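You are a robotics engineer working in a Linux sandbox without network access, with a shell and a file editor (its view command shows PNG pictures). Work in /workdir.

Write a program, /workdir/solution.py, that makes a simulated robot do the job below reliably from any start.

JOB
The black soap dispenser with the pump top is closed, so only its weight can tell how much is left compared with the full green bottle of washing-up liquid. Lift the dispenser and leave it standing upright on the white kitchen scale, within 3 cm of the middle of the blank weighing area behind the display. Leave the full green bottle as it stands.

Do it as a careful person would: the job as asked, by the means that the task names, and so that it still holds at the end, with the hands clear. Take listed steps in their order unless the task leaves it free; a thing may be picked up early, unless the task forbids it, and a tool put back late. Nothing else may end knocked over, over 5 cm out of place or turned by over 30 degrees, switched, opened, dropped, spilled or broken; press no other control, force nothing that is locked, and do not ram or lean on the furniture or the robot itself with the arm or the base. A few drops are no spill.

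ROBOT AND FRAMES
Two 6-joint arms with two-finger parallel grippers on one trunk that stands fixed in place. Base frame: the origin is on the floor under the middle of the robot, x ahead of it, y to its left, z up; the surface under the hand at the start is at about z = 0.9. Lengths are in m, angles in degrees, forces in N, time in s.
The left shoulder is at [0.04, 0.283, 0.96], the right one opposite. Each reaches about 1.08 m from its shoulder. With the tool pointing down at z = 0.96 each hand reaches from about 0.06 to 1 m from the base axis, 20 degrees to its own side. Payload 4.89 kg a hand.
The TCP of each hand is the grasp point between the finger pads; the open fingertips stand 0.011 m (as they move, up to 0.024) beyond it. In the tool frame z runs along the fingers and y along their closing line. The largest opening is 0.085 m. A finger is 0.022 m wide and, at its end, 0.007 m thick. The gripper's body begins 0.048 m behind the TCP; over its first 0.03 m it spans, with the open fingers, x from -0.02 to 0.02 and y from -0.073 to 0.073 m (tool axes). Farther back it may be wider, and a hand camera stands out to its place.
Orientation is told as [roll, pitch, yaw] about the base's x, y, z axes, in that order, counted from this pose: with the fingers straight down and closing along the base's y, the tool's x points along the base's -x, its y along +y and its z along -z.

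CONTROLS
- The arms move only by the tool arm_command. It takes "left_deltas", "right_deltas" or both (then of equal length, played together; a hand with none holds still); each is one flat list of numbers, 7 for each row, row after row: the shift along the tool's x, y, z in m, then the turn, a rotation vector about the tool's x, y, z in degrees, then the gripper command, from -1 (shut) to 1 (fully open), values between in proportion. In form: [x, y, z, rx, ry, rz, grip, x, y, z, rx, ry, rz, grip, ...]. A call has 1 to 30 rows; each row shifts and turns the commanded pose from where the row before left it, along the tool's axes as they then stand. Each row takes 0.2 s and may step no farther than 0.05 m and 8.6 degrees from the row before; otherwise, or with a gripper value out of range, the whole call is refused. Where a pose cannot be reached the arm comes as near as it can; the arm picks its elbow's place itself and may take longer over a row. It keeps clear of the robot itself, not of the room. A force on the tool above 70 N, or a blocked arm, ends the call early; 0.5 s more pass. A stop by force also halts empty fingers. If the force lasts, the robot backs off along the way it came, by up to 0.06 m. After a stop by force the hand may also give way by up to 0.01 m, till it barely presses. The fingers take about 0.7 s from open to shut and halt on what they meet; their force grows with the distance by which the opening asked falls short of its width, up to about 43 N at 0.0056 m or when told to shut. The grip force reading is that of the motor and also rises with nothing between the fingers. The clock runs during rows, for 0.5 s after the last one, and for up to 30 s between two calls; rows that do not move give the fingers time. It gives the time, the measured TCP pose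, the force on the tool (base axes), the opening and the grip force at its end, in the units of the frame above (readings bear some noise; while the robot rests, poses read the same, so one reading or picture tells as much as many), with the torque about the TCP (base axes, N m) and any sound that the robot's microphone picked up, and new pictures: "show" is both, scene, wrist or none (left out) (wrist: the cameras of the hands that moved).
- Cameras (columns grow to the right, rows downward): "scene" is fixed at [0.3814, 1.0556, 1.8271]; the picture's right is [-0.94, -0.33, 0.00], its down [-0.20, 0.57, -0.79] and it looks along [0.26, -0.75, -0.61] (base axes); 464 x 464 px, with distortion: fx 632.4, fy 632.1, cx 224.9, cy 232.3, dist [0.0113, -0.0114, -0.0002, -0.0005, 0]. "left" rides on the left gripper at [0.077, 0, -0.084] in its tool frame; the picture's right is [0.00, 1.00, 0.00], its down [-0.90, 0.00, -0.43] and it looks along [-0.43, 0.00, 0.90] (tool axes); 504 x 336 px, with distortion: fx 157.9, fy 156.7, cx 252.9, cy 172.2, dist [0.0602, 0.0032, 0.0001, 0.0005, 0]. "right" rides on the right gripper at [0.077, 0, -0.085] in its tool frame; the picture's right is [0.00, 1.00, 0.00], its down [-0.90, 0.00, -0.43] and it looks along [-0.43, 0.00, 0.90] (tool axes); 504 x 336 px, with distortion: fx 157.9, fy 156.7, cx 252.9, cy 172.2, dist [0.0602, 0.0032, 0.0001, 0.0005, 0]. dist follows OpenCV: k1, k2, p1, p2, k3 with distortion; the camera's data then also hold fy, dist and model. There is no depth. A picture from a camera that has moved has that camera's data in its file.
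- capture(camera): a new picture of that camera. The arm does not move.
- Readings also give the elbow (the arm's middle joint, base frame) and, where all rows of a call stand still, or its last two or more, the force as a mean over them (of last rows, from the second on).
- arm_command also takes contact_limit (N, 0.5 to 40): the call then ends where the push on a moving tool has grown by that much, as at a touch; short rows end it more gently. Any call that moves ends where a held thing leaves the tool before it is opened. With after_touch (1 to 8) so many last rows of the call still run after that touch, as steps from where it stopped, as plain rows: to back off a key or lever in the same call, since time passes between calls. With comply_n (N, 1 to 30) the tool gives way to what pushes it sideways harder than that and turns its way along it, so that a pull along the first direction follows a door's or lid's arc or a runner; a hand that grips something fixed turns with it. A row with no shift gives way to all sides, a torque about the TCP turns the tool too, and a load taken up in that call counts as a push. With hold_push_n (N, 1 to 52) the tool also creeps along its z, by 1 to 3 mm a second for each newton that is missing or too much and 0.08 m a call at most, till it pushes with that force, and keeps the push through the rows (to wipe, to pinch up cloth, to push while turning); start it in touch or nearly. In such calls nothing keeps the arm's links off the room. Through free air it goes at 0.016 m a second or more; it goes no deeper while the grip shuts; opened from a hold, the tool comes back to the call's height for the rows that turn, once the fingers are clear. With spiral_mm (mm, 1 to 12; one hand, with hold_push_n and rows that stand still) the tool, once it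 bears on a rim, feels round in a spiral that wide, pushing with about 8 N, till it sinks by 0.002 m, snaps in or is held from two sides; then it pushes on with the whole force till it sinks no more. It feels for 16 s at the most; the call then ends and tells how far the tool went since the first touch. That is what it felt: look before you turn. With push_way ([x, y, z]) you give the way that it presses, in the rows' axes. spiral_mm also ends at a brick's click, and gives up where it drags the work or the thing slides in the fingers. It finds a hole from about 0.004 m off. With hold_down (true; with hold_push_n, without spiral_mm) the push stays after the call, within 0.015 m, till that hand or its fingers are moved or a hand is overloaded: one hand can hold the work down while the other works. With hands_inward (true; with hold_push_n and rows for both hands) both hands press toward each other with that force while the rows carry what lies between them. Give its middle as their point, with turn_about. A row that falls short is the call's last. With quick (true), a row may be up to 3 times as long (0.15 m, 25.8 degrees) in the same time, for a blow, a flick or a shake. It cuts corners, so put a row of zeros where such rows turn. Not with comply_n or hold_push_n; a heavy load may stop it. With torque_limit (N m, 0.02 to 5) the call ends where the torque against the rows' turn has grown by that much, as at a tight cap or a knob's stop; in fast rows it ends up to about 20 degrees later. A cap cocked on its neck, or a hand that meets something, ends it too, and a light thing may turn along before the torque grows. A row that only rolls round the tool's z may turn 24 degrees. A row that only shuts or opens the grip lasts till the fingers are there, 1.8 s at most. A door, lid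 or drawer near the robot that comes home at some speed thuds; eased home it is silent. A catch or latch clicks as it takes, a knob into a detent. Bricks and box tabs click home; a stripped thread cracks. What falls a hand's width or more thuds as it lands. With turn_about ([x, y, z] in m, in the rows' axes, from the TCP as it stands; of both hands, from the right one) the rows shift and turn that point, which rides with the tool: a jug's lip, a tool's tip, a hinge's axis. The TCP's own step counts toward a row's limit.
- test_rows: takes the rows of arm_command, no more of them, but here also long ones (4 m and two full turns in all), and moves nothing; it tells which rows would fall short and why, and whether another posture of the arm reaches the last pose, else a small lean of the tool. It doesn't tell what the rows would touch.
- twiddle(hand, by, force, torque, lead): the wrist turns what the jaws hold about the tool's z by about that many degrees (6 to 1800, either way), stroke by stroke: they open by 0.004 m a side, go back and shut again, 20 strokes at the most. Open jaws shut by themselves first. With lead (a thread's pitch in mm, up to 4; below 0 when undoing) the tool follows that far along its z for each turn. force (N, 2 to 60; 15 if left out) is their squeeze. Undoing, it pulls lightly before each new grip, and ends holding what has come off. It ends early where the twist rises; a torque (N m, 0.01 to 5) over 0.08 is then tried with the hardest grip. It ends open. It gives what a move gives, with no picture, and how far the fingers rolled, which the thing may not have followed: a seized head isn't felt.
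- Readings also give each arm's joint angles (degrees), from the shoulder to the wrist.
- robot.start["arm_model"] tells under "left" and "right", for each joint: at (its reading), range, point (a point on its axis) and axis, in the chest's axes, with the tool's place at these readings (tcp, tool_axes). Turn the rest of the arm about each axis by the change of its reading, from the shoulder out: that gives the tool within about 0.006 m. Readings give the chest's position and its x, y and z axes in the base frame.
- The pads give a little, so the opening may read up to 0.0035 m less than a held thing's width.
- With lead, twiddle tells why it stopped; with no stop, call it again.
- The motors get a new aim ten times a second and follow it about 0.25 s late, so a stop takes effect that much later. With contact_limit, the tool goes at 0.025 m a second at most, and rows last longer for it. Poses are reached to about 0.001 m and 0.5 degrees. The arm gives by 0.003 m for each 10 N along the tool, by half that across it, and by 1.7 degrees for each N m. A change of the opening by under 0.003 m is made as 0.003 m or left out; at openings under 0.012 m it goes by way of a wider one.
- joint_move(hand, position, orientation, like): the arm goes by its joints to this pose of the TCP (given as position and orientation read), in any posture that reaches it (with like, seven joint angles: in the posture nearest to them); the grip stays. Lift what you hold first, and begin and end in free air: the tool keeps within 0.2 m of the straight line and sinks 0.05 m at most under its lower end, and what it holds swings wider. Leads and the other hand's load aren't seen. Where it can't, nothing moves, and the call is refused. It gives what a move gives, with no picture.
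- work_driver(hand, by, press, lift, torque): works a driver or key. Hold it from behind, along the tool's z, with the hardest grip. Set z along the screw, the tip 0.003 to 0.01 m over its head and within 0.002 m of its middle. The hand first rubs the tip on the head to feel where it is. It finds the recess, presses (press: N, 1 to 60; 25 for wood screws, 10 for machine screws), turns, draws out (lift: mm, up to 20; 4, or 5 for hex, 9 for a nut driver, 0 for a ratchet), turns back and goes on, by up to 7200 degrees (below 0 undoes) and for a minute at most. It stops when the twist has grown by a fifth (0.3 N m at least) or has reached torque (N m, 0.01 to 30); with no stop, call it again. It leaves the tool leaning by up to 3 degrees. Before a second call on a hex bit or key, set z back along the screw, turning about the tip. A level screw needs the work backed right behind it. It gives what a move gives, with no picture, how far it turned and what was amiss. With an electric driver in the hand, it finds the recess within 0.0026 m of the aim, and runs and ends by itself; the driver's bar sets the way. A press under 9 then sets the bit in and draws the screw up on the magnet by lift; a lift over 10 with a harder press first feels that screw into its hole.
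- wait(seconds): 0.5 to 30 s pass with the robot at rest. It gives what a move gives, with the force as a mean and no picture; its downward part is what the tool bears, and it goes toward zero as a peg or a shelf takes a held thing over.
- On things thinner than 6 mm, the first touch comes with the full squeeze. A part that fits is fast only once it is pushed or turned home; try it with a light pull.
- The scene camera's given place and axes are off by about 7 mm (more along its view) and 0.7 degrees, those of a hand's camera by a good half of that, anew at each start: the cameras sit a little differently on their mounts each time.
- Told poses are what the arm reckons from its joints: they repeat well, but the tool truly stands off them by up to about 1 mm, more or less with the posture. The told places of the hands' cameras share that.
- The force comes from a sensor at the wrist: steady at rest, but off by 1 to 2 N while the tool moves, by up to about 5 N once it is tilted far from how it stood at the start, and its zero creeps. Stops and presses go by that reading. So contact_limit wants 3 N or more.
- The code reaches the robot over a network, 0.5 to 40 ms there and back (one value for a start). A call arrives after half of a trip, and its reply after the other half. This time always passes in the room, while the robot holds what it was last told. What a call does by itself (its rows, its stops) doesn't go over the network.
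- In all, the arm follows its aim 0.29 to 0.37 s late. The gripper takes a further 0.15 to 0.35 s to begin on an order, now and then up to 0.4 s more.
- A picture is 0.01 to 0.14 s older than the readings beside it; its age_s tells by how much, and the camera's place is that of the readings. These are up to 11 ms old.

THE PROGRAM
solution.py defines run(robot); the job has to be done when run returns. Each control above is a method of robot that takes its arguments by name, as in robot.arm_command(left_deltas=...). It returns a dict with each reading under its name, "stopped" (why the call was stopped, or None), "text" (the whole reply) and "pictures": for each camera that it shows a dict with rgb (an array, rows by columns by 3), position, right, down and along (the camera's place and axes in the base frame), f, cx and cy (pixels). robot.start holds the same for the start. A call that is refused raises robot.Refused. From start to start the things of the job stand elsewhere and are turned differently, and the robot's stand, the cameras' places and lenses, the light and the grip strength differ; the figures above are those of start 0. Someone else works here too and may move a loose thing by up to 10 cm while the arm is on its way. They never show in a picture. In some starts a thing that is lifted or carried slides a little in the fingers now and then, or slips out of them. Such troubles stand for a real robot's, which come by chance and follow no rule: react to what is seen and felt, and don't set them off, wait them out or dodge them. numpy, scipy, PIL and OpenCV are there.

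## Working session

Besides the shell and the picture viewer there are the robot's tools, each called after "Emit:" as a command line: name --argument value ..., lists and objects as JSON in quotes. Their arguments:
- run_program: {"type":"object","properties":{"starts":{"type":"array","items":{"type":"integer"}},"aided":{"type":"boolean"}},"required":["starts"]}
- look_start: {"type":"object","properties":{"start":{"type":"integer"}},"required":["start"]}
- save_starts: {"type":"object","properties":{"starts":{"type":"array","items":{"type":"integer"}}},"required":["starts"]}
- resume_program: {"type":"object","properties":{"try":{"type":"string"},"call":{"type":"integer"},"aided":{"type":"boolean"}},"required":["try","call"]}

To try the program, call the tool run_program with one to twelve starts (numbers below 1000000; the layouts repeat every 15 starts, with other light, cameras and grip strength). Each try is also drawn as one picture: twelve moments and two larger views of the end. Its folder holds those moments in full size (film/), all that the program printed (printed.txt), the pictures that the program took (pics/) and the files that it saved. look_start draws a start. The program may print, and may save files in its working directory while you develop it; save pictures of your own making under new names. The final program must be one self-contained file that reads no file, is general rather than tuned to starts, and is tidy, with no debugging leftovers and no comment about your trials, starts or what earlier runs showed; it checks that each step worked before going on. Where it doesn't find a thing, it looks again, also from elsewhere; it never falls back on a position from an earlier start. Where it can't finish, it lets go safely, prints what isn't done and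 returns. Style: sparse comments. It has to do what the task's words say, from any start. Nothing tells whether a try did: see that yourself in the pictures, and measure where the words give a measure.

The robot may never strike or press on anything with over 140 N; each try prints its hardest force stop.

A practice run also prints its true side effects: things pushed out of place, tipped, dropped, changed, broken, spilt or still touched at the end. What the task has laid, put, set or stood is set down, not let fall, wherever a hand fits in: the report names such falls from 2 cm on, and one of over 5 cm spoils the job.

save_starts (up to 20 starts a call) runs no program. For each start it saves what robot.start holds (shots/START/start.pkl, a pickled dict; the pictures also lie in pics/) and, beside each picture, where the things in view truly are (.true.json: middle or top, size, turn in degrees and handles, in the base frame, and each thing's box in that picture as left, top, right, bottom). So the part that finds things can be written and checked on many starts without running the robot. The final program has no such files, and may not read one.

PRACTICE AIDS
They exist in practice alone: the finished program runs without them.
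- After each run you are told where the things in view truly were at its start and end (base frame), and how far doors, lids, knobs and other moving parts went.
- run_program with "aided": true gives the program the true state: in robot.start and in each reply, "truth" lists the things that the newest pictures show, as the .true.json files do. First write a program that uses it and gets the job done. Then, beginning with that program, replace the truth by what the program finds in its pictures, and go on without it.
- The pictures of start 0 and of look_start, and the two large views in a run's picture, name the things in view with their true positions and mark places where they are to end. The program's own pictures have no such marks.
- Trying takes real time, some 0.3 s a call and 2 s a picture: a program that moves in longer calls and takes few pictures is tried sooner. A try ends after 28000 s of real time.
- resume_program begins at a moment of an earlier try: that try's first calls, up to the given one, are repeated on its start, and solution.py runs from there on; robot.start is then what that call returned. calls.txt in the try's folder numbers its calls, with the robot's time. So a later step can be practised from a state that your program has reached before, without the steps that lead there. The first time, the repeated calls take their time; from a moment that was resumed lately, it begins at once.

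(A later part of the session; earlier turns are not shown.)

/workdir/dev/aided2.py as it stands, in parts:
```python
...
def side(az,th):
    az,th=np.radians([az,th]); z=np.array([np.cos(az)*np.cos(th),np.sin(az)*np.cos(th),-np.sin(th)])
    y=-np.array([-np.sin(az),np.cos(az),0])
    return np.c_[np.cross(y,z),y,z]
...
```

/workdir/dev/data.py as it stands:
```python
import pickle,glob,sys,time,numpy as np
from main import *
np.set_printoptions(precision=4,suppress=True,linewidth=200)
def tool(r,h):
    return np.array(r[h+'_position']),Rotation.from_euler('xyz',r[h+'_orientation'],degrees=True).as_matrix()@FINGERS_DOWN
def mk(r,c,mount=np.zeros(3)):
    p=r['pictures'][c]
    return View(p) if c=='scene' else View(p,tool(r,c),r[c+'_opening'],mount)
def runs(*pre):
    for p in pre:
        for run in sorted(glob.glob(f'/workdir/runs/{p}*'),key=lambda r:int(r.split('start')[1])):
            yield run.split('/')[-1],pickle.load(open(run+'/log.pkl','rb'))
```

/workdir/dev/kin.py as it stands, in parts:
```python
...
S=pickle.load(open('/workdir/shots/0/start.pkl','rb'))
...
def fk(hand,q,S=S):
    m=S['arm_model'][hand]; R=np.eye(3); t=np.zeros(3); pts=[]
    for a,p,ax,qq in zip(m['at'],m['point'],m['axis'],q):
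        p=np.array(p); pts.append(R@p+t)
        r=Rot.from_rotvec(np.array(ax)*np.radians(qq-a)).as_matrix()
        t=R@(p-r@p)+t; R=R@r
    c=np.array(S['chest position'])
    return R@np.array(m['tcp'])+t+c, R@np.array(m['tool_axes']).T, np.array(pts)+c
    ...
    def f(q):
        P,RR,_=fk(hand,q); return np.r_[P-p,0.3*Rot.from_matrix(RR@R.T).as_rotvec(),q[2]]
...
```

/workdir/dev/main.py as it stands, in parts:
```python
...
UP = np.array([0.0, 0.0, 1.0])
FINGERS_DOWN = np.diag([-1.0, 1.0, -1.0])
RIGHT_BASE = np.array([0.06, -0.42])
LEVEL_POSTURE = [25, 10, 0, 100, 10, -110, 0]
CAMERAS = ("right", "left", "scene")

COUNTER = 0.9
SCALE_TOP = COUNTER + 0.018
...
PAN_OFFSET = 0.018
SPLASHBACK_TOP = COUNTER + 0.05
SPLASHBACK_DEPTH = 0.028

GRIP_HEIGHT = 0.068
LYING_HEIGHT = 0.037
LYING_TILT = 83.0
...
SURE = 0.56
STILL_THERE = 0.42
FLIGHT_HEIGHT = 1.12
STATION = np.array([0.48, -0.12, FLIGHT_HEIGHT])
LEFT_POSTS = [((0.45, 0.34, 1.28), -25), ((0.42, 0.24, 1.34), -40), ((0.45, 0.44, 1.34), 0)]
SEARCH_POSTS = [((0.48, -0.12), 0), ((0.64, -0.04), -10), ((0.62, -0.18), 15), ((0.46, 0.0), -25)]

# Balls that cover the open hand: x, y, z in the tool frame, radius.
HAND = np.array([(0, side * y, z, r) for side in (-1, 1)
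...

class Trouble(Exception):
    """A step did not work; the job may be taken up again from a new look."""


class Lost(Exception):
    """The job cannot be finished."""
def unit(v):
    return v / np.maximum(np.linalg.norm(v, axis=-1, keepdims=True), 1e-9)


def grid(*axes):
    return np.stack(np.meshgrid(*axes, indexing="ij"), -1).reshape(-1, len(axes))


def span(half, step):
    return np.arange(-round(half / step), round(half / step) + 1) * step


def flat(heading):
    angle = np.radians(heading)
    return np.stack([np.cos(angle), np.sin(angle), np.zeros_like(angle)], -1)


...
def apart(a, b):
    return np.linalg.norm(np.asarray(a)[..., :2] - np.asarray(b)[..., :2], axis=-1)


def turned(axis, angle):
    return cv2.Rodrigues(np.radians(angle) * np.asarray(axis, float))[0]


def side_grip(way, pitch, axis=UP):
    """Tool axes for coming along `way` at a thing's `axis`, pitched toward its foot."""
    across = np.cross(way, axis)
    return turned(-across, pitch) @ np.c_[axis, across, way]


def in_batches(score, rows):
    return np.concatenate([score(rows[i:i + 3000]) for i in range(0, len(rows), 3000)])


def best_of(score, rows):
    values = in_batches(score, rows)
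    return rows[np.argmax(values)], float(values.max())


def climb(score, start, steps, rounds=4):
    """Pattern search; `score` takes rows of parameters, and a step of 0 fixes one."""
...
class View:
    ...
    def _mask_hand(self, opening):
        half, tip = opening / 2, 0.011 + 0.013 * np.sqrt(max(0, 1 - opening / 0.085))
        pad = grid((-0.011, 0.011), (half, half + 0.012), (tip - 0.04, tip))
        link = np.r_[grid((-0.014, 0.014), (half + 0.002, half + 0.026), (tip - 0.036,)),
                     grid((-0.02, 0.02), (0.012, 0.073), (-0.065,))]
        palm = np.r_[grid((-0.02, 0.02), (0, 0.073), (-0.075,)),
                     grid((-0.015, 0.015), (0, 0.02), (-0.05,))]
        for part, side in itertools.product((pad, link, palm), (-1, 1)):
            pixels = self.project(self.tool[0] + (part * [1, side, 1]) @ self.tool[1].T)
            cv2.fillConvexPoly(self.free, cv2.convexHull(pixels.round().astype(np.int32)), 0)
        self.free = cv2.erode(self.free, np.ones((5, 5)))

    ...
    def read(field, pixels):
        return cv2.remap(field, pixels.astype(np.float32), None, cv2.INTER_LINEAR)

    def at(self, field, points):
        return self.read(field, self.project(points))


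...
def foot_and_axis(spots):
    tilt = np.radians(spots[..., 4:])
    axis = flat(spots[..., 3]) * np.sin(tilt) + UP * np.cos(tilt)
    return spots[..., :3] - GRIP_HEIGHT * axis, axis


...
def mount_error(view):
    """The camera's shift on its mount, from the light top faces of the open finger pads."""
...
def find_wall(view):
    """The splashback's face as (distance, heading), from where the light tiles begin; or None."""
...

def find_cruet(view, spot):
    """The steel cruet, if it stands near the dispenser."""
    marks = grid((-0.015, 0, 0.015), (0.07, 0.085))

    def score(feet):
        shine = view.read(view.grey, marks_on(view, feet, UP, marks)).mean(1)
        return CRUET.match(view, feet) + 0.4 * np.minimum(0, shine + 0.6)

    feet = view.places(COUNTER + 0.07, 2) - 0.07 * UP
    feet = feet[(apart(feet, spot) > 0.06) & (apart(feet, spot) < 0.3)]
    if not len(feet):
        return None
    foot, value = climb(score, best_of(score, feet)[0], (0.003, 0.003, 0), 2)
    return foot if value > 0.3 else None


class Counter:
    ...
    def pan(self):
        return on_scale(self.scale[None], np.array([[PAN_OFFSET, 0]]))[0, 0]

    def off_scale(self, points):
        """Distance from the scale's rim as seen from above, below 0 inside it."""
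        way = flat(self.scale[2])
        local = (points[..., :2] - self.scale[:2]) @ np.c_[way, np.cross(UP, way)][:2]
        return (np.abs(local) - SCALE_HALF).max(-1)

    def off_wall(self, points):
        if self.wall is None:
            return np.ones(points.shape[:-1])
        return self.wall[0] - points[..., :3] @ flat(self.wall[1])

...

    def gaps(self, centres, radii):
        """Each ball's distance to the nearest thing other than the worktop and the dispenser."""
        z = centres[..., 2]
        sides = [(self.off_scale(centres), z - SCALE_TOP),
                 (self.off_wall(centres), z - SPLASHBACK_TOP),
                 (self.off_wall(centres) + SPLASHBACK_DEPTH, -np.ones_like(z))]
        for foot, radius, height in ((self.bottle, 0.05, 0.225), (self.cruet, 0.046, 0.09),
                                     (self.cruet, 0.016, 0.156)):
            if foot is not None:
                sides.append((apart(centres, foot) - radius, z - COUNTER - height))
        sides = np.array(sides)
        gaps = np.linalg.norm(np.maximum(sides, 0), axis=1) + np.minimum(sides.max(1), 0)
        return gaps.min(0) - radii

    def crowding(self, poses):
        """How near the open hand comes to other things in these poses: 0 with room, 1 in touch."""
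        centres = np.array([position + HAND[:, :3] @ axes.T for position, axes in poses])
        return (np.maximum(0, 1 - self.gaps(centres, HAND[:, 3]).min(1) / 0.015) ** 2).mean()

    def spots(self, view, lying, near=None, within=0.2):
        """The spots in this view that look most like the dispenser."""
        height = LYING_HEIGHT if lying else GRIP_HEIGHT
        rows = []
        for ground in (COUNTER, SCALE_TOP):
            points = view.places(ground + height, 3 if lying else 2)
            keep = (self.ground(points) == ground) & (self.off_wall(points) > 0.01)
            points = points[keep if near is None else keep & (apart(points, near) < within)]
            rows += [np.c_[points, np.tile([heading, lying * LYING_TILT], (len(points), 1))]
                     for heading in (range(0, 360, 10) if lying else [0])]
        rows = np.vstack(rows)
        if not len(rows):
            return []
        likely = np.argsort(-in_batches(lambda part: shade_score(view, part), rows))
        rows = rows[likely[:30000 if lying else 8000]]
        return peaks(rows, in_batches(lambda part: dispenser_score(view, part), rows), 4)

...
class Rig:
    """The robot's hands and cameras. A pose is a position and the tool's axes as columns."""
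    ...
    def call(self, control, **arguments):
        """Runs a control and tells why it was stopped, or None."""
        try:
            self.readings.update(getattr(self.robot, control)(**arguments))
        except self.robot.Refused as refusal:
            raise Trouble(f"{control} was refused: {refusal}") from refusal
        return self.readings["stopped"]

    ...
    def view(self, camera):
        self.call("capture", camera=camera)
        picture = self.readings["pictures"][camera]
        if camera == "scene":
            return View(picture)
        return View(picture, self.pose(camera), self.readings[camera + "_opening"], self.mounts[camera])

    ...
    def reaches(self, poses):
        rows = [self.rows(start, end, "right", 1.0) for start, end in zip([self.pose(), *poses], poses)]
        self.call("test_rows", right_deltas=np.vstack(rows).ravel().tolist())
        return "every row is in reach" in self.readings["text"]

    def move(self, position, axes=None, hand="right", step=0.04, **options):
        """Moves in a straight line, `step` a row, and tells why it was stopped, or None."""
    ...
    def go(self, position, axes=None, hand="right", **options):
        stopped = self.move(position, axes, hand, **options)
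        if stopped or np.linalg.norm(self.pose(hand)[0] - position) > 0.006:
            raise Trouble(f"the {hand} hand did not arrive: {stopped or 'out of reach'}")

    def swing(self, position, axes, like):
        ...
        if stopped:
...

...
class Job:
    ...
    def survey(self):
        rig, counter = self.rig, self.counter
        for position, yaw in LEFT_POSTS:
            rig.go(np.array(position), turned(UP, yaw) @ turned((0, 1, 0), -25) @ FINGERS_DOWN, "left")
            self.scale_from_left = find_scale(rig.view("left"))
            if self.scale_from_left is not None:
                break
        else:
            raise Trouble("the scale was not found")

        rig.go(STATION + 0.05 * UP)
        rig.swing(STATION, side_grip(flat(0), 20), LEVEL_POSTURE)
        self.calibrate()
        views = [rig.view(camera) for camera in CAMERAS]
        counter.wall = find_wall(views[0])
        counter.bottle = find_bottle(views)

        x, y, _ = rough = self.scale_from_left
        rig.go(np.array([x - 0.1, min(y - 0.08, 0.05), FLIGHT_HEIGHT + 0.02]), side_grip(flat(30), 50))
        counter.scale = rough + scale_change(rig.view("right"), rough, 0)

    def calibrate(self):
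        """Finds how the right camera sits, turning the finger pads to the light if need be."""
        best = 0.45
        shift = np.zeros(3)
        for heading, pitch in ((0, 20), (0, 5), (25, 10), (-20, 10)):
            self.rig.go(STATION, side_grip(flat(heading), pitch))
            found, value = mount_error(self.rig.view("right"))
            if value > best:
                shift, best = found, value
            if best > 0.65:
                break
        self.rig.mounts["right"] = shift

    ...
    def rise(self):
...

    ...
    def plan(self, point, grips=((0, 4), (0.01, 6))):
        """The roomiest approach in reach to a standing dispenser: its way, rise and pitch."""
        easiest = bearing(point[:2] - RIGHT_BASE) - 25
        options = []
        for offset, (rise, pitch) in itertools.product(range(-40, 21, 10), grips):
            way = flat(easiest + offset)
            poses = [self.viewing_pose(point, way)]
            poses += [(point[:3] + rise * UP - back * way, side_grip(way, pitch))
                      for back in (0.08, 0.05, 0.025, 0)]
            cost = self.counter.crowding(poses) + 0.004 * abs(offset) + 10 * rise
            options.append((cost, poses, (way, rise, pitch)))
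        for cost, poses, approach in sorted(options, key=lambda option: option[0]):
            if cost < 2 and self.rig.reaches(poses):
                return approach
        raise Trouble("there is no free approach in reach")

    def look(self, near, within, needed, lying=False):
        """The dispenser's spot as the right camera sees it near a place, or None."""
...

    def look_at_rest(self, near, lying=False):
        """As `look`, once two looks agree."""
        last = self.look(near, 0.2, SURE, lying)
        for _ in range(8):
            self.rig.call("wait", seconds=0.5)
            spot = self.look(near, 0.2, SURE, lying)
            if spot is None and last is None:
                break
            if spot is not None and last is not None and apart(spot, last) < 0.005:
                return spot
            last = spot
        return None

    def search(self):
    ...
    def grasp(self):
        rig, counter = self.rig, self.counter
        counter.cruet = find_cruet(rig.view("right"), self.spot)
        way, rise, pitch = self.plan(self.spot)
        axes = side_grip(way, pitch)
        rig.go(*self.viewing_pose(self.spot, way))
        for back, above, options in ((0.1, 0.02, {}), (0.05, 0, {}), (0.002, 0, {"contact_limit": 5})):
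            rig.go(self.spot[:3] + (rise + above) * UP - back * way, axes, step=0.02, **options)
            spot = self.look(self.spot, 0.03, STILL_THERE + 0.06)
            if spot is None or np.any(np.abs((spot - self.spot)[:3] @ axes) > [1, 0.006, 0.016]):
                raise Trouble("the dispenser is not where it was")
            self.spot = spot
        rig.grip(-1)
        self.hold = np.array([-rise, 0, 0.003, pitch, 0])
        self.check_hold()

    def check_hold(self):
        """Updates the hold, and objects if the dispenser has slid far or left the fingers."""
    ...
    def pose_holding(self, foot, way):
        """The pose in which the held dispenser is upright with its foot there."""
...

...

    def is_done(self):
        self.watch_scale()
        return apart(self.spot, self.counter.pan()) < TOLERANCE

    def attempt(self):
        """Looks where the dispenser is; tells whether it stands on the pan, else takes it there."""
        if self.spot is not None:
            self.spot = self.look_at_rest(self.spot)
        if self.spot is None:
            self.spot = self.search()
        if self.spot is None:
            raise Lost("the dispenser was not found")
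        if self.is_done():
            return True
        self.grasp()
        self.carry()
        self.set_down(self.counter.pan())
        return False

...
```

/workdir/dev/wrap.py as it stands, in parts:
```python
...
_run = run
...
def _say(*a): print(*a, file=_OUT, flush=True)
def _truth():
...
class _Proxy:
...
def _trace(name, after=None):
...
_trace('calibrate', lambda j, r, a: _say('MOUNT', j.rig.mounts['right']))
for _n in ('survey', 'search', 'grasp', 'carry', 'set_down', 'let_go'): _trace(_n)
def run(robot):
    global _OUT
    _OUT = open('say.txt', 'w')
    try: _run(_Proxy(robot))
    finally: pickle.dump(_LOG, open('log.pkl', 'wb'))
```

```bash
cd /workdir; grep -B7 -A22 TROUBLE runs/009_start108/say.txt | cut -c1-190; for s in 103 106; do echo == $s; grep -B5 -A12 TROUBLE runs/009_start$s/say.txt | cut -c1-170; done; grep LOOK runs/009_start102/say.txt runs/009_start104/say.txt | cut -c1-170
```

```text
carry
SCALE [0.586 0.124 0.375] [0.59, 0.12, 0.909]
PLAN [0.604  0.1241 0.986 ] (20, (0, 4)) cruet [ 0.8841 -0.2501  0.9   ]
   arm_c 30.2 [0.8198, -0.1074, 0.9858] F [2.0, 2.6, -5.8] op 0.0732 [19, 38, 0, 81, 24, -112, 1]  
HOLD [1. 0. 3. 4. 0.] err [-0. -1.  0.] true [ 0.823 -0.107  0.979] tilt 1 [0.8]
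   arm_c 32.6 [0.7911, -0.0792, 0.987] F [2.8, 0.3, 1.1] op 0.0724 [22, 36, 0, 85, 27, -112, 2]  
HOLD [-20.  -0.  13.   4.  -2.] err [ 2. -1. -1.] true [ 0.802 -0.079  0.961] tilt 1 [0.63]
TROUBLE check_hold the dispenser has slid in the fingers
let_go
set_down
   arm_c 34.1 [0.7915, -0.081, 0.9937] F [2.5, 2.0, -5.4] op 0.0724 [22, 36, 0, 84, 25, -111, 4]  
   arm_c 36.1 [0.793, -0.0813, 0.9908] F [2.2, 2.1, 3.0] op 0.0713 [22, 36, 0, 84, 26, -111, 4] stopped in row 7 (right hand): the force on the tool changed by as much as was asked; the comm
   arm_c 37.7 [0.793, -0.0813, 0.9908] F [2.3, 1.6, -0.8] op 0.0853 [22, 36, 0, 84, 26, -111, 4]  
   arm_c 39.2 [0.7234, -0.0827, 0.991] F [3.0, 2.2, -1.6] op 0.0853 [24, 29, 0, 95, 30, -114, 4]  
   arm_c 40.6 [0.6044, -0.0821, 1.0272] F [2.7, 1.9, -1.4] op 0.0853 [31, 16, 0, 105, 20, -120, 5]  
LOOK (array([ 0.8006, -0.0777,  0.968 ,  0.    ,  0.    ]), 'err [-1.  3. -0.] true [ 0.802 -0.081  0.961] tilt 0') [0.79, 0.47, 0.42, 0.37] 
LOOK (array([ 0.7999, -0.0778,  0.968 ,  0.    ,  0.    ]), 'err [-2.  3. -0.] true [ 0.802 -0.081  0.961] tilt 0') [0.77, 0.44, 0.43, 0.36] 
SCALE [0.586 0.124 0.375] [0.59, 0.12, 0.909]
grasp
PLAN [ 0.7999 -0.0778  0.968 ] (0, (0, 4)) cruet [ 0.8679 -0.242   0.9   ]
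   arm_c 43.6 [0.6002, -0.0775, 1.0283] F [2.4, 1.6, -1.5] op 0.0853 [32, 16, 0, 104, 18, -121, 6]  
   arm_c 45.5 [0.7003, -0.0777, 0.9882] F [2.5, 1.7, -1.7] op 0.0853 [26, 28, 0, 98, 32, -116, 2]  
LOOK (array([ 0.803 , -0.0796,  0.968 ,  0.    ,  0.    ]), 'err [ 1.  1. -0.] true [ 0.802 -0.081  0.961] tilt 0') [0.88, 0.44, 0.17] 
   arm_c 46.8 [0.7524, -0.0792, 0.9677] F [2.5, 2.3, -0.9] op 0.0853 [23, 34, 0, 92, 31, -114, 2]  
LOOK (array([ 0.8017, -0.0804,  0.968 ,  0.    ,  0.    ]), 'err [-0.  1. -0.] true [ 0.802 -0.081  0.961] tilt 0') [0.75, 0.36, 0.2] 
   arm_c 49.4 [0.7993, -0.0806, 0.9684] F [2.4, 1.0, -1.5] op 0.0853 [22, 38, 0, 84, 28, -112, 2]  
LOOK (array([ 0.8012, -0.0811,  0.968 ,  0.    ,  0.    ]), 'err [-1. -0. -0.] true [ 0.802 -0.081  0.961] tilt 0') [0.7, 0.21] 
   arm_c 52.0 [0.7995, -0.0806, 0.9683] F [1.9, 1.0, -1.1] op 0.0737 [22, 38, 0, 84, 28, -112, 2]  
HOLD [-0.  0.  2.  2.  0.] err [-1.  0. -0.] true [ 0.803 -0.081  0.961] tilt 0 [0.69]
carry
== 103
grasp
PLAN [ 0.9066 -0.0807  0.968 ] (-3, (0, 4)) cruet [ 0.8868 -0.258   0.9   ]
   arm_c 21.5 [0.7062, -0.0696, 1.0283] F [-3.0, -1.6, -3.9] op 0.0851 [28, 28, 0, 88, 14, -120, 6]  
   arm_c 23.4 [0.8067, -0.0752, 0.9886] F [-3.7, -1.9, -4.0] op 0.0851 [23, 39, 0, 79, 24, -116, 2]  
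LOOK None [0.39, 0.29, 0.23, 0.11] (array([ 0.967, -0.052,  0.961]), 0)
TROUBLE grasp the dispenser is not where it was
let_go
   arm_c 24.8 [0.7074, -0.0703, 1.0273] F [-3.1, -2.2, -3.5] op 0.0851 [27, 28, 0, 88, 14, -120, 6]  
LOOK (array([ 0.9675, -0.0497,  0.968 ,  0.    ,  0.    ]), 'err [-7.  0. -0.] true [ 0.974 -0.05   0.961] tilt 0') [0.67, 0.4, 0.39, 0.26] 
LOOK (array([ 0.9687, -0.0496,  0.968 ,  0.    ,  0.    ]), 'err [-5.  0. -0.] true [ 0.974 -0.05   0.961] tilt 0') [0.69, 0.69, 0.42, 0.36] 
SCALE [0.587  0.1205 0.375 ] [0.588, 0.12, 0.909]
grasp
PLAN [ 0.9687 -0.0496  0.968 ] (-3, (0, 4)) cruet [ 0.8848 -0.2552  0.9   ]
   arm_c 28.1 [0.769, -0.0399, 1.0283] F [-3.5, -1.9, -3.5] op 0.0851 [27, 36, 0, 74, 8, -120, 5]  
   arm_c 30.0 [0.8686, -0.0452, 0.9881] F [-3.4, -2.0, -3.8] op 0.0851 [23, 48, 0, 63, 16, -116, 2]  
LOOK (array([ 0.9703, -0.0488,  0.968 ,  0.    ,  0.    ]), 'err [-4.  1. -0.] true [ 0.974 -0.05   0.961] tilt 0') [0.63, 0.29, 0.15] 
   arm_c 31.4 [0.9208, -0.0461, 0.9675] F [-4.0, -2.0, -4.1] op 0.0851 [21, 56, 0, 52, 13, -114, 2]  
LOOK (array([ 0.9733, -0.0498,  0.968 ,  0.    ,  0.    ]), 'err [-1.  0. -0.] true [ 0.974 -0.05   0.961] tilt 0') [0.58, 0.24, 0.15] 
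== 106
grasp
PLAN [ 0.9285 -0.1266  0.968 ] (-6, (0, 4)) cruet [ 0.9151 -0.2833  0.9   ]
   arm_c 22.1 [0.7296, -0.1042, 1.0273] F [2.3, 1.7, -1.2] op 0.0852 [24, 28, 0, 87, 14, -120, 6]  
   arm_c 24.1 [0.8287, -0.1161, 0.9886] F [2.1, 1.4, -1.4] op 0.0852 [20, 40, 0, 78, 24, -116, 2]  
LOOK None [0.18, 0.18, 0.1, 0.03] (array([ 0.916, -0.067,  0.963]), 6)
TROUBLE grasp the dispenser is not where it was
let_go
   arm_c 25.5 [0.7294, -0.1055, 1.0279] F [2.4, 1.6, -1.4] op 0.0852 [24, 28, 0, 88, 14, -120, 6]  
LOOK (array([ 0.9086, -0.0384,  0.968 ,  0.    ,  0.    ]), 'err [-1.  2. -0.] true [ 0.91  -0.04   0.961] tilt 0') [0.82, 0.82, 0.47, 0.37] 
LOOK (array([ 0.9087, -0.0386,  0.968 ,  0.    ,  0.    ]), 'err [-1.  1. -0.] true [ 0.91  -0.04   0.961] tilt 0') [0.86, 0.86, 0.46, 0.4] 
SCALE [0.62  0.091 0.   ] [0.62, 0.089, 0.909]
grasp
PLAN [ 0.9087 -0.0386  0.968 ] (-1, (0, 4)) cruet [ 0.9148 -0.2839  0.9   ]
   arm_c 29.0 [0.7089, -0.0351, 1.028] F [2.4, 1.4, -1.7] op 0.0852 [30, 30, 0, 84, 12, -120, 6]  
   arm_c 30.9 [0.8089, -0.0373, 0.9883] F [1.7, 1.9, -1.4] op 0.0852 [25, 41, 0, 75, 22, -116, 2]  
LOOK (array([ 0.9089, -0.0385,  0.968 ,  0.    ,  0.    ]), 'err [-1.  2. -0.] true [ 0.91  -0.04   0.961] tilt 0') [0.83, 0.5, 0.39] 
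   arm_c 32.3 [0.8589, -0.0382, 0.9676] F [1.7, 1.6, -1.8] op 0.0852 [23, 48, 0, 66, 20, -114, 2]  
LOOK (array([ 0.9096, -0.0392,  0.968 ,  0.    ,  0.    ]), 'err [-0.  1. -0.] true [ 0.91  -0.04   0.961] tilt 0') [0.85, 0.49, 0.13] 
runs/009_start102/say.txt:LOOK (array([ 0.9787, -0.2008,  0.968 ,  0.    ,  0.    ]), 'err [-3. -1. -0.] true [ 0.982 -0.2    0.961] tilt 0') [0.74, 0.43, 0.42, 0.29] 
runs/009_start102/say.txt:LOOK (array([ 0.9784, -0.2012,  0.968 ,  0.    ,  0.    ]), 'err [-4. -1. -0.] true [ 0.982 -0.2    0.961] tilt 0') [0.7, 0.46, 0.4, 0.3] 
runs/009_start102/say.txt:LOOK (array([ 0.9799, -0.2013,  0.968 ,  0.    ,  0.    ]), 'err [-2. -1. -0.] true [ 0.982 -0.2    0.961] tilt 0') [0.76, 0.36, 0.2] 
runs/009_start102/say.txt:LOOK (array([ 0.9847, -0.2023,  0.968 ,  0.    ,  0.    ]), 'err [ 3. -2. -0.] true [ 0.982 -0.2    0.961] tilt 0') [0.59, 0.56, 0.19, 0.13] 
runs/009_start102/say.txt:LOOK (array([ 0.9809, -0.2004,  0.968 ,  0.    ,  0.    ]), 'err [-1. -0. -0.] true [ 0.982 -0.2    0.961] tilt 0') [0.59, 0.26, 0.1] 
runs/009_start102/say.txt:LOOK (array([0.6408, 0.0368, 0.986 , 0.    , 0.    ]), 'err [ 1. -0. -0.] true [0.64  0.037 0.979] tilt 0') [0.71, 0.3, 0.24, 0.21] 
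runs/009_start102/say.txt:LOOK (array([0.6406, 0.0367, 0.986 , 0.    , 0.    ]), 'err [ 1. -0. -0.] true [0.64  0.037 0.979] tilt 0') [0.73, 0.72, 0.3, 0.22] 
runs/009_start104/say.txt:LOOK (array([ 0.7512, -0.1292,  0.968 ,  0.    ,  0.    ]), 'err [ 3. -0. -0.] true [ 0.748 -0.129  0.961] tilt 0') [0.73, 0.44, 0.37, 0.31] 
runs/009_start104/say.txt:LOOK (array([ 0.7497, -0.1295,  0.968 ,  0.    ,  0.    ]), 'err [ 2. -1. -0.] true [ 0.748 -0.129  0.961] tilt 0') [0.77, 0.47, 0.38, 0.31] 
runs/009_start104/say.txt:LOOK (array([ 0.7503, -0.1297,  0.968 ,  0.    ,  0.    ]), 'err [ 2. -1. -0.] true [ 0.748 -0.129  0.961] tilt 0') [0.75, 0.41] 
runs/009_start104/say.txt:LOOK (array([ 0.7483, -0.1289,  0.968 ,  0.    ,  0.    ]), 'err [ 0.  0. -0.] true [ 0.748 -0.129  0.961] tilt 0') [0.74, 0.66, 0.23] 
runs/009_start104/say.txt:LOOK (array([ 0.7474, -0.1294,  0.968 ,  0.    ,  0.    ]), 'err [-1. -0. -0.] true [ 0.748 -0.129  0.961] tilt 0') [0.61, 0.31, 0.19] 
runs/009_start104/say.txt:LOOK (array([0.6466, 0.0891, 0.986 , 0.    , 0.    ]), 'err [ 5.  2. -0.] true [0.642 0.087 0.979] tilt 0') [0.77, 0.34, 0.25, 0.24] 
runs/009_start104/say.txt:LOOK (array([0.6468, 0.0894, 0.986 , 0.    , 0.    ]), 'err [ 5.  2. -0.] true [0.642 0.087 0.979] tilt 0') [0.77, 0.33, 0.25, 0.24] 
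```

```bash
cd /workdir; cp dev/main.py solution.py; cp dev/main.py dev/main_v1.py; wc -l solution.py
```

```text
809 solution.py
```

Emit:
run_program --starts '[200,201,202]'

```text
start 200: the program ran to its end; ended at 84 s after 99 calls; force stops 0; side effects: none; picture: runs/010_start200/film.png
truly, at the start (base frame, m): soap dispenser middle [0.935, -0.09, 0.961], turned -87.0 degrees; kitchen scale pan top [0.638, 0.175, 0.918], turned -90.0 degrees; washing-up liquid middle [0.635, 0.513, 1.012], turned 34.0 degrees; kitchen scale tare button middle [0.534, 0.12, 0.919], slid to -0.0 (shut 0.0, open 0.002); kitchen scale middle [0.62, 0.175, 0.909], turned -90.0 degrees; water filter lever middle [0.901, -0.39, 1.183], turned to 0.0 degrees (shut 0.0, open 80.0); soap pump middle [0.924, -0.091, 1.054], slid to -0.0 (shut 0.0, open 0.018); oil cruet middle [0.915, -0.199, 0.977], turned -90.0 degrees
truly, at the end (base frame, m): soap dispenser middle [0.645, 0.178, 0.979], turned -60.0 degrees; kitchen scale pan top [0.638, 0.175, 0.918], turned -90.0 degrees; washing-up liquid middle [0.635, 0.513, 1.012], turned 34.0 degrees; soap pump middle [0.636, 0.172, 1.072], slid to -0.0 (shut 0.0, open 0.018); kitchen scale tare button middle [0.534, 0.12, 0.919], slid to -0.0 (shut 0.0, open 0.002); kitchen scale middle [0.62, 0.175, 0.909], turned -90.0 degrees
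truly, parts that move: kitchen scale tare button slides from 0 (shut) to 2 (open) mm: -0 at the start, -0 to -0 on the way, -0 at the end; water filter lever turns from 0 (shut) to 80 (open) degrees: 0 at the start, 0 to 0 on the way, 0 at the end; soap pump slides from 0 (shut) to 18 (open) mm: -0 at the start, -0 to -0 on the way, -0 at the end; wide top drawer slides from 0 (shut) to 400 (open) mm: 0 at the start, 0 to 0 on the way, 0 at the end
Looking again: the dispenser has slid in the fingers.
The dispenser stands on the middle of the scale's weighing area.

start 201: the program ran to its end; ended at 57 s after 73 calls; force stops 0; side effects: none; picture: runs/010_start201/film.png
truly, at the start (base frame, m): soap dispenser middle [0.899, -0.151, 0.961], turned -108.0 degrees; kitchen scale pan top [0.604, 0.07, 0.918], turned -90.0 degrees; washing-up liquid middle [0.61, 0.353, 1.012], turned -32.0 degrees; kitchen scale middle [0.586, 0.07, 0.909], turned -90.0 degrees; kitchen scale tare button middle [0.5, 0.015, 0.919], slid to -0.0 (shut 0.0, open 0.002); soap pump middle [0.888, -0.148, 1.054], slid to -0.0 (shut 0.0, open 0.018); water filter lever middle [0.901, -0.44, 1.183], turned to 0.0 degrees (shut 0.0, open 80.0)
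truly, at the end (base frame, m): soap dispenser middle [0.607, 0.069, 0.979], turned -84.0 degrees; kitchen scale pan top [0.604, 0.07, 0.918], turned -90.0 degrees; washing-up liquid middle [0.61, 0.353, 1.012], turned -32.0 degrees; soap pump middle [0.596, 0.068, 1.072], slid to -0.0 (shut 0.0, open 0.018); kitchen scale tare button middle [0.5, 0.015, 0.919], slid to -0.0 (shut 0.0, open 0.002); kitchen scale middle [0.586, 0.07, 0.909], turned -90.0 degrees; serving spoon middle [0.724, 0.582, 1.066], turned -119.0 degrees
truly, parts that move: kitchen scale tare button slides from 0 (shut) to 2 (open) mm: -0 at the start, -0 to -0 on the way, -0 at the end; soap pump slides from 0 (shut) to 18 (open) mm: -0 at the start, -0 to -0 on the way, -0 at the end; water filter lever turns from 0 (shut) to 80 (open) degrees: 0 at the start, 0 to 0 on the way, 0 at the end; wide top drawer slides from 0 (shut) to 400 (open) mm: 0 at the start, 0 to 0 on the way, 0 at the end
The dispenser stands on the middle of the scale's weighing area.

start 202: the program ran to its end; ended at 78 s after 93 calls; force stops 0; side effects: none; picture: runs/010_start202/film.png
truly, at the start (base frame, m): soap dispenser middle [0.75, -0.03, 0.961], turned 16.0 degrees; kitchen scale pan top [0.688, 0.22, 0.918], turned -90.0 degrees; washing-up liquid middle [0.644, 0.386, 1.012], turned -91.0 degrees; kitchen scale tare button middle [0.584, 0.165, 0.919], slid to -0.0 (shut 0.0, open 0.002); kitchen scale middle [0.67, 0.22, 0.909], turned -90.0 degrees; soap pump middle [0.753, -0.041, 1.054], slid to -0.0 (shut 0.0, open 0.018)
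truly, at the end (base frame, m): soap dispenser middle [0.692, 0.221, 0.979], turned 30.0 degrees; kitchen scale pan top [0.688, 0.22, 0.918], turned -90.0 degrees; washing-up liquid middle [0.644, 0.386, 1.012], turned -91.0 degrees; soap pump middle [0.697, 0.211, 1.072], slid to -0.0 (shut 0.0, open 0.018); kitchen scale tare button middle [0.584, 0.165, 0.919], slid to -0.0 (shut 0.0, open 0.002); kitchen scale middle [0.67, 0.22, 0.909], turned -90.0 degrees
truly, parts that move: kitchen scale tare button slides from 0 (shut) to 2 (open) mm: -0 at the start, -0 to -0 on the way, -0 at the end; soap pump slides from 0 (shut) to 18 (open) mm: -0 at the start, -0 to -0 on the way, -0 at the end; wide top drawer slides from 0 (shut) to 400 (open) mm: 0 at the start, 0 to 0 on the way, 0 at the end
Looking again: the dispenser has slid in the fingers.
The dispenser stands on the middle of the scale's weighing area.
```

```bash
cd /workdir/dev; cat > t12.py <<'E'
from data import *
import kin
for name,log in runs('009_start102','009_start105','009_start110','009_start101'):
    V=[]
    for tag,r,T in log:
        if 'right' in r['pictures']:
            if tag=='calibrate': m=mount_error(mk(r,'right'))[0]
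            elif tag in('survey','look'): V.append(mk(r,'right',m))
    rows=grid(np.arange(0.95,1.12,0.001),np.arange(0.93,0.99,0.001),span(1.5,0.5))
    def sc(rows):
        e=np.stack(np.broadcast_arrays(rows[:,:1]+np.radians(rows[:,2:])*span(0.2,0.01),span(0.2,0.01)-0.05,rows[:,1:2]),-1)
        return sum((np.tanh((v.at(v.grey,e+0.002*UP)-v.at(v.grey,e-0.002*UP)))*v.at(v.free,e)).mean(1) for v in V)
    print(name,best_of(sc,rows),log[-1][2]['water filter lever']['centre'],find_wall(V[0]))
# flip path
q0=np.array([21,1,0,85,86,90,21.]); q1=np.array([35,-2,0,105,-10,-122,13.])
for t in np.linspace(0,1,9):
    p,R,pts=kin.fk('right',q0+t*(q1-q0)); print(p.round(3),R[:,2].round(2),pts[4].round(2),pts[5].round(2),pts[6].round(2))
print(kin.S['arm_model']['right']['range'])
E
python t12.py; cd /workdir; python - <<'E'
import cv2,numpy as np
a=cv2.imread('runs/010_start200/film/'+sorted(__import__('os').listdir('runs/010_start200/film'))[6]); print(a.shape)
b=cv2.imread('shots/12/pics/'+[f for f in sorted(__import__('os').listdir('shots/12/pics')) if 'scene' in f and f.endswith('png')][0])
cv2.imwrite('dev/v.png',np.hstack([cv2.resize(a,(600,600)),cv2.resize(b,(600,600))]))
E
```

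```text
009_start102 (array([1.031, 0.954, 0.5  ]), 2.296675682067871) [0.901, -0.44, 1.183] [1.024 0.   ]
009_start105 (array([ 1.055,  0.953, -0.5  ]), 2.886002540588379) [0.901, -0.44, 1.183] [1.024 3.   ]
009_start110 (array([ 1.059,  0.953, -0.5  ]), 2.153712034225464) [0.901, -0.39, 1.183] [1.03 2.  ]
009_start101 (array([ 1.001,  0.956, -0.5  ]), 2.597567081451416) [0.851, -0.39, 1.183] [0.976 1.   ]
[ 0.477 -0.117  1.17 ] [-0. -0. -1.] [ 0.43 -0.27  1.41] [ 0.38 -0.15  1.41] [ 0.48 -0.12  1.31]
[ 0.373 -0.027  1.164] [-0.37  0.33 -0.87] [ 0.42 -0.26  1.4 ] [ 0.37 -0.14  1.4 ] [ 0.43 -0.07  1.29]
[0.3   0.049 1.208] [-0.59  0.61 -0.53] [ 0.42 -0.25  1.38] [ 0.36 -0.13  1.38] [ 0.38 -0.04  1.28]
[0.285 0.106 1.269] [-0.54  0.83 -0.13] [ 0.41 -0.24  1.37] [ 0.35 -0.13  1.37] [ 0.36 -0.01  1.29]
[0.327 0.137 1.308] [-0.25  0.96  0.15] [ 0.4  -0.23  1.35] [ 0.34 -0.12  1.35] [0.36 0.   1.29]
[0.4   0.134 1.3  ] [0.19 0.96 0.22] [ 0.39 -0.22  1.34] [ 0.33 -0.11  1.34] [ 0.37 -0.    1.27]
[0.467 0.088 1.247] [0.61 0.79 0.09] [ 0.38 -0.22  1.33] [ 0.31 -0.11  1.33] [ 0.38 -0.02  1.23]
[ 0.497 -0.001  1.175] [ 0.88  0.46 -0.15] [ 0.37 -0.21  1.31] [ 0.3  -0.1   1.31] [ 0.37 -0.07  1.2 ]
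[ 0.48  -0.119  1.124] [ 0.94  0.01 -0.33] [ 0.36 -0.2   1.3 ] [ 0.28 -0.1   1.3 ] [ 0.35 -0.12  1.17]
[[-170.0, 170.0], [-95.0, 112.0], [0.0, 0.0], [2.0, 164.0], [-66.0, 273.0], [-170.0, 170.0], [-175.0, 175.0]]
(400, 640, 3)
```

View /workdir/dev/v.png

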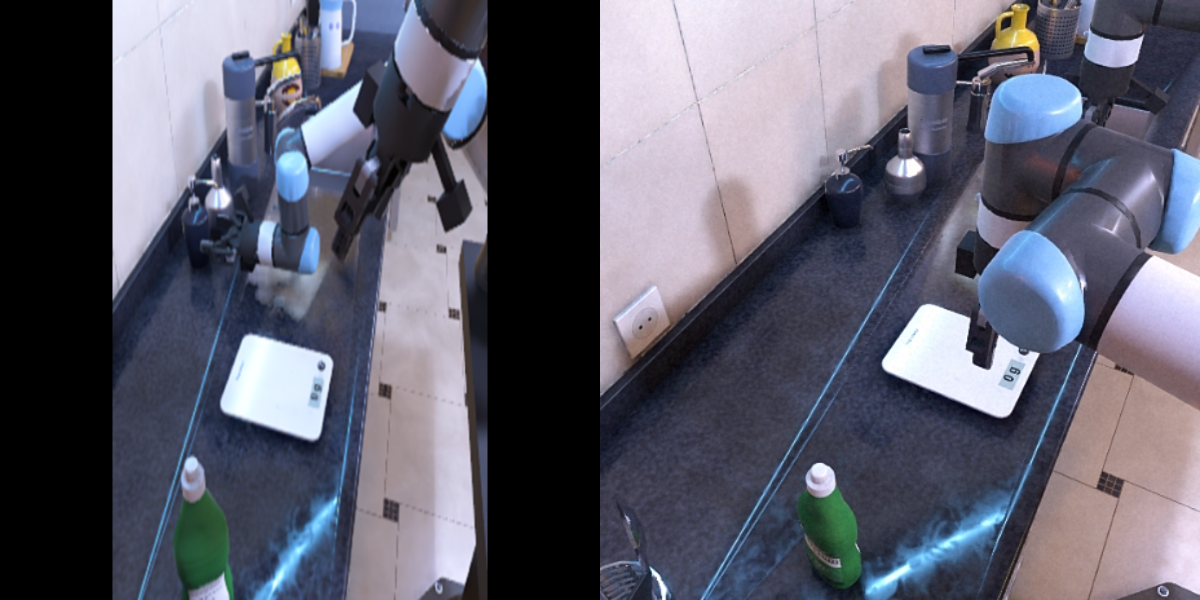

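```bash
cd /workdir/dev; python - <<'E'
s=open('main.py').read()
def rep(a,b,n=1):
    global s
    assert s.count(a)>=1,a
    s=s.replace(a,b,n)
rep("LEVEL_POSTURE = [25, 10, 0, 100, 10, -110, 0]\n","LEVEL_POSTURE = [35, 0, 0, 105, -10, -120, 15]\nSTEEP_POSTURE = [20, 0, 0, 85, 85, 90, 20]\n")
rep("SPLASHBACK_TOP = COUNTER + 0.05\n","SPLASHBACK_TOP = COUNTER + 0.053\n")
rep("SPLASHBACK_DEPTH = 0.028","SPLASHBACK_DEPTH = 0.03")
rep("LYING_HEIGHT = 0.037","COLLAR_HEIGHT = 0.121\nLYING_HEIGHT = 0.037")
old=s[s.index("# Balls that cover the open hand"):s.index("class Trouble")]
rep(old,'''SCAN_POSTS = [(0.88, -0.12), (0.7, -0.12), (0.86, 0.08), (0.66, 0.1)]


''')
rep('''SEARCH_POSTS = [((0.48, -0.12), 0), ((0.64, -0.04), -10), ((0.62, -0.18), 15), ((0.46, 0.0), -25)]

''','''SEARCH_POSTS = [((0.48, -0.12), 0), ((0.64, -0.04), -10), ((0.62, -0.18), 15), ((0.46, 0.0), -25)]
''')
rep('''def in_batches(''','''def leaning(angle):
    """Tool axes with the fingers down, leaning away from the robot by that angle."""
    return turned((0, 1, 0), -angle) @ FINGERS_DOWN


def hand_balls(pose, opening=FULL_OPENING):
    """Rows of x, y, z and radius that cover the hand."""
    shut = (FULL_OPENING - opening) / 2
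    finger = [(0.046 - shut, 0.005 + 0.6 * shut, 0.007), (0.05 - shut, -0.02, 0.012),
              (0.052 - shut / 2, -0.05, 0.02)]
    balls = np.array([(0, side * y, z, r) for side in (-1, 1) for y, z, r in finger]
                     + [(0, 0, z, 0.04) for z in (-0.1, -0.15, -0.2, -0.25)]
                     + [(-0.04, 0, -0.1, 0.022), (0.08, 0, -0.1, 0.022)])
    return np.c_[pose[0] + balls[:, :3] @ pose[1].T, balls[:, 3]]


def in_batches(''')
rep('CAMERAS = (','FULL_OPENING = 0.085\nCAMERAS = (')
rep("1 - opening / 0.085","1 - opening / FULL_OPENING")
rep("turned(UP, yaw) @ turned((0, 1, 0), -25) @ FINGERS_DOWN","turned(UP, yaw) @ leaning(25)")
old=s[s.index("    def gaps(self"):s.index("    def spots(self")]
rep(old,'''    def crowding(self, stages):
        """How near the balls of a motion's stages come to other things: 0 with room, 1 in touch."""
        centres, radii = np.array(stages)[..., :3], np.array(stages)[..., 3]
        z, always = centres[..., 2], -np.ones_like(radii)
        sides = [(always, z - COUNTER + 0.005),
                 (self.off_scale(centres), z - SCALE_TOP),
                 (self.off_wall(centres), z - SPLASHBACK_TOP),
                 (self.off_wall(centres) + SPLASHBACK_DEPTH, always)]
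        for foot, radius, height in ((self.bottle, 0.05, 0.225), (self.cruet, 0.046, 0.09),
                                     (self.cruet, 0.016, 0.156)):
            if foot is not None:
                sides.append((apart(centres, foot) - radius, z - COUNTER - height))
        sides = np.array(sides)
        gaps = np.linalg.norm(np.maximum(sides, 0), axis=1) + np.minimum(sides.max(1), 0) - radii
        return (np.maximum(0, 1 - gaps.min((0, 2)) / 0.015) ** 2).mean()

''')
rep("cost = self.counter.crowding(poses) + 0.004 * abs(offset) + 10 * rise\n            options.append((cost, poses, (way, rise, pitch)))",
"crowding = self.counter.crowding([hand_balls(pose) for pose in poses])\n            options.append((crowding + 0.004 * abs(offset) + 10 * rise, poses, (way, rise, pitch)))")
rep('''        for cost, poses, approach in sorted(options, key=lambda option: option[0]):
            if cost < 2 and self.rig.reaches(poses):
                return approach
        raise Trouble("there is no free approach in reach")
''','''        return self.cheapest(options)

    def cheapest(self, options):
        """Of (cost, poses, choice) options, the cheapest choice whose poses are in reach."""
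        for cost, poses, choice in sorted(options, key=lambda option: option[0]):
            if cost < 2 and self.rig.reaches(poses):
                return choice
        raise Trouble("there is no free way in reach")
''')
rep('''        rig.go(STATION + 0.05 * UP)
        rig.swing(STATION, side_grip(flat(0), 20), LEVEL_POSTURE)
''','''        self.turn_level()
''')
rep('''    def calibrate(self):''','''    def turn_level(self):
        self.rig.go(STATION + 0.05 * UP, FINGERS_DOWN, step=0.03)
        self.rig.swing(STATION, side_grip(flat(0), 20), LEVEL_POSTURE)

    def turn_steep(self):
        self.rise()
        self.rig.go(STATION, side_grip(flat(0), 20))
        self.rig.swing(STATION + 0.05 * UP, FINGERS_DOWN, STEEP_POSTURE)

    def calibrate(self):''')
rep('''    def is_done(self):''','''    def scan(self, posts):
        """Looks from above for the dispenser lying on its side."""
        for post in posts:
            for needed in (STILL_THERE, SURE):
                x, y = min(post[0] - 0.08, 0.82), max(post[1], -0.17)
                self.rig.go(np.array([x, y, FLIGHT_HEIGHT - 0.02]), leaning(15))
                post = self.look_at_rest(post, needed, lying=True)
                if post is None:
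                    break
            else:
                return post
        return None

    @staticmethod
    def lying_poses(spot, height, end, roll, pitch):
        """The poses on the way down to a grip at that height of the lying dispenser."""
        foot, axis = foot_and_axis(spot)
        down = unit(axis[2] * axis - UP)
        axes = side_grip(turned(axis, roll) @ down, end * pitch, end * axis)
        return [(foot + height * axis - back * axes[:, 2], axes) for back in (0.19, 0.09, 0.04, 0.02, 0)]

    def plan_lying(self, spot):
        """A grip from above, its opening, and whether it will do to stand the dispenser up."""
        options = []
        for (height, opening, pitches), end, roll in itertools.product(
                ((GRIP_HEIGHT, FULL_OPENING, (5, 12, -15, -30, 30)), (COLLAR_HEIGHT, 0.048, (0, -12, 15, 30))),
                (1, -1), range(-48, 49, 12)):
            for pitch in pitches:
                poses = self.lying_poses(spot, height, end, roll, pitch)
                position, way = poses[-1][0], poses[-1][1][:, 2]
                wrist = position - 0.242 * way + 0.1 * way[2] * flat(0)
                fit = height == GRIP_HEIGHT and end == 1 and 0 < pitch < 15
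                cost = (self.counter.crowding([hand_balls(pose, opening) for pose in poses])
                        + 0.003 * (abs(roll) + abs(pitch)) + 0.6 * (not fit))
                # Tall things stand along the wall, and the forearm ends beside the wrist.
                if self.counter.off_wall(wrist) > 0.235:
                    options.append((cost, poses, ((height, end, roll, pitch), opening, fit)))
        return self.cheapest(options)

    def draw_out(self, spot, opening):
        """Draws the lying dispenser toward the open, and turns its pump from the wall."""
        position, axes = self.rig.pose()
        foot, axis = foot_and_axis(spot)
        body = np.c_[foot + np.outer((0.02, 0.075, 0.15), axis) + 0.01 * UP, (0.03, 0.037, 0.02)]
        balls = np.r_[body, hand_balls((position, axes), opening)]
        turn = np.copysign(40, axis[1]) * (axis[0] > 0.75)
        options = []
        for heading, length in itertools.product(range(75, 256, 15), (0.02, 0.06, 0.11)):
            shift = length * flat(heading) + 0.005 * UP
            stages = [np.c_[position + share * shift + (balls[:, :3] - position) @ turned(UP, share * turn).T,
                            balls[:, 3]] for share in (0.3, 0.65, 1)]
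            end = position + shift
            cost = self.counter.crowding(stages) + 4 * apart(end, OPEN_PLACE)
            options.append((cost - 1, [(end, turned(UP, turn) @ axes)], shift))
        shift = self.cheapest(options)
        self.rig.go(position + 0.005 * UP, step=0.005)
        self.rig.move(position + shift, turned(UP, turn) @ axes, step=0.01, contact_limit=10)

    def take_lying(self, spot):
        """Lifts the lying dispenser and tells its hold; where no grip will do, shifts it instead."""
        rig = self.rig
        self.counter.cruet = find_cruet(rig.view("right"), spot, self.counter.cruet)
        grip, opening, fit = self.plan_lying(spot)
        rig.grip(2 * opening / FULL_OPENING - 1)
        above, near, *_ = self.lying_poses(spot, *grip)
        try:
            rig.go(*above, step=0.03)
            rig.go(*near, contact_limit=6)
            spot = self.look(spot, 0.03, STILL_THERE, lying=True)
            if spot is None:
                raise Trouble("the lying dispenser is not where it was")
            for pose in self.lying_poses(spot, *grip)[2::2]:
                rig.go(*pose, step=0.01, contact_limit=6)
            rig.grip(-1)
            if rig.opening() < (0.06 if fit else 0.004):
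                raise Trouble("the fingers missed the lying dispenser")
            if fit:
                rig.go(np.r_[rig.pose()[0][:2], FLIGHT_HEIGHT + 0.03], step=0.01)
                return np.array([0, 0, 0.003, grip[3], 0])
            self.draw_out(spot, opening)
        except Trouble as trouble:
            print(f"Looking again: {trouble}.")
        position, axes = rig.pose()
        if rig.grips["right"] == -1:
            rig.move(np.r_[position[:2], COUNTER + LYING_HEIGHT], step=0.004, contact_limit=4)
            rig.grip(2 * opening / FULL_OPENING - 1)
        position = rig.pose()[0]
        rig.go(position + (FLIGHT_HEIGHT - position[2]) / axes[2, 2] * axes[:, 2], step=0.02)
        rig.grip(1)
        return None

    def stand_up(self, posts):
        """Finds the dispenser on its side and brings it upright over the pan, in the hand."""
        self.turn_steep()
        hold = None
        try:
            for _ in range(6):
                spot = self.scan(posts)
                if spot is None:
                    raise Lost("the dispenser was not found")
                hold = self.take_lying(spot)
                if hold is not None:
                    break
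                posts = [self.rig.pose()[0], spot, *SCAN_POSTS]
            else:
                raise Lost("it lies on its side and could not be taken up")
        finally:
            self.turn_level()
        self.hold = hold
        self.check_hold()
        self.rig.go(*self.pose_holding(self.counter.pan() + 0.12 * UP, flat(10)), step=0.015)

    def is_done(self):''')
rep('''        if self.spot is not None:
            self.spot = self.look_at_rest(self.spot)
        if self.spot is None:
            self.spot = self.search()
        if self.spot is None:
            raise Lost("the dispenser was not found")
        if self.is_done():
            return True
        self.grasp()
''','''        last = [] if self.spot is None else [self.spot]
        if last:
            self.spot = self.look_at_rest(self.spot)
        if self.spot is None:
            self.spot = self.search()
        if self.spot is None:
            self.stand_up(last + SCAN_POSTS)
        elif self.is_done():
            return True
        else:
            self.grasp()
''')
rep('''    def look_at_rest(self, near, lying=False):
        """As `look`, once two looks agree."""
        last = self.look(near, 0.2, SURE, lying)
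        for _ in range(8):
            self.rig.call("wait", seconds=0.5)
            spot = self.look(near, 0.2, SURE, lying)''','''    def look_at_rest(self, near, needed=SURE, lying=False):
        """As `look`, once two looks agree."""
        last = self.look(near, 0.22, needed, lying)
        for _ in range(8):
            self.rig.call("wait", seconds=0.5)
            spot = self.look(near, 0.22, needed, lying)''')
rep('''def find_cruet(view, spot):
    """The steel cruet, if it stands near the dispenser."""''','''def find_cruet(view, spot, known):
    """The steel cruet, if it shows near the dispenser; else where it is known to be."""''')
rep('''    if not len(feet):
        return None
    foot, value = climb(score, best_of(score, feet)[0], (0.003, 0.003, 0), 2)
    return foot if value > 0.3 else None''','''    if not len(feet):
        return known
    foot, value = climb(score, best_of(score, feet)[0], (0.003, 0.003, 0), 2)
    return foot if value > 0.3 else known''')
rep('find_cruet(rig.view("right"), self.spot)','find_cruet(rig.view("right"), self.spot, counter.cruet)')
rep("LEFT_POSTS =","OPEN_PLACE = (0.7, -0.12)\nLEFT_POSTS =")
open('main.py','w').write(s)

w=open('wrap.py').read()
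w=w.replace("for _n in ('survey', 'search', 'grasp', 'carry', 'set_down', 'let_go'): _trace(_n)",
"""for _n in ('survey', 'search', 'grasp', 'carry', 'set_down', 'let_go', 'scan', 'take_lying', 'draw_out', 'stand_up'): _trace(_n)
_trace('plan_lying', lambda j, r, a: _say('PLANL', a[0], r, 'cruet', j.counter.cruet, _T.get('oil cruet', {}).get('centre')))""")
w=w.replace("    try: _run(_Proxy(robot))","""    try:
        p = _Proxy(robot)
        if 'PRELUDE' in globals(): PRELUDE(p); p.start = dict(p.last); _say('PRELUDE done', _truth())
        _run(p)""")
open('wrap.py','w').write(w)
E
cat > knock.py <<'E'


def PRELUDE(p):
    rig = Rig(p); home = rig.pose()
    rng = np.random.default_rng(int(p.start['pictures']['scene']['f'] * 1000))
    rig.go(np.array([0.6, -0.12, 1.15]), leaning(30)); rig.grip(-1); rig.view('right')
    d = _truth()[0]; wall = _T['water filter lever']['centre'][0] + 0.12 if 'water filter lever' in _T else 0.98
    while True:
        a = rng.uniform(0, 360); u = flat(a); s = d - 0.05 * u
        if s[0] < wall - 0.03 and d[0] + 0.13 * u[0] < wall and not (u[1] < -0.4 and d[0] + 0.15 * u[0] > wall - 0.2): break
    _say('KNOCK', round(a))
    rig.go(np.r_[s[:2], 1.15]); rig.move(np.r_[s[:2], 1.045], contact_limit=4)
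    rig.move(np.r_[(d + 0.06 * u)[:2], 1.045], step=0.02)
    rig.move(np.r_[rig.pose()[0][:2], 1.15]); rig.grip(1); rig.view('right'); rig.go(*home); rig.call('wait', seconds=3); rig.view('scene')
E
cat main.py wrap.py knock.py > ../solution.py; python -c "import main"
```

```text
(no output)
```

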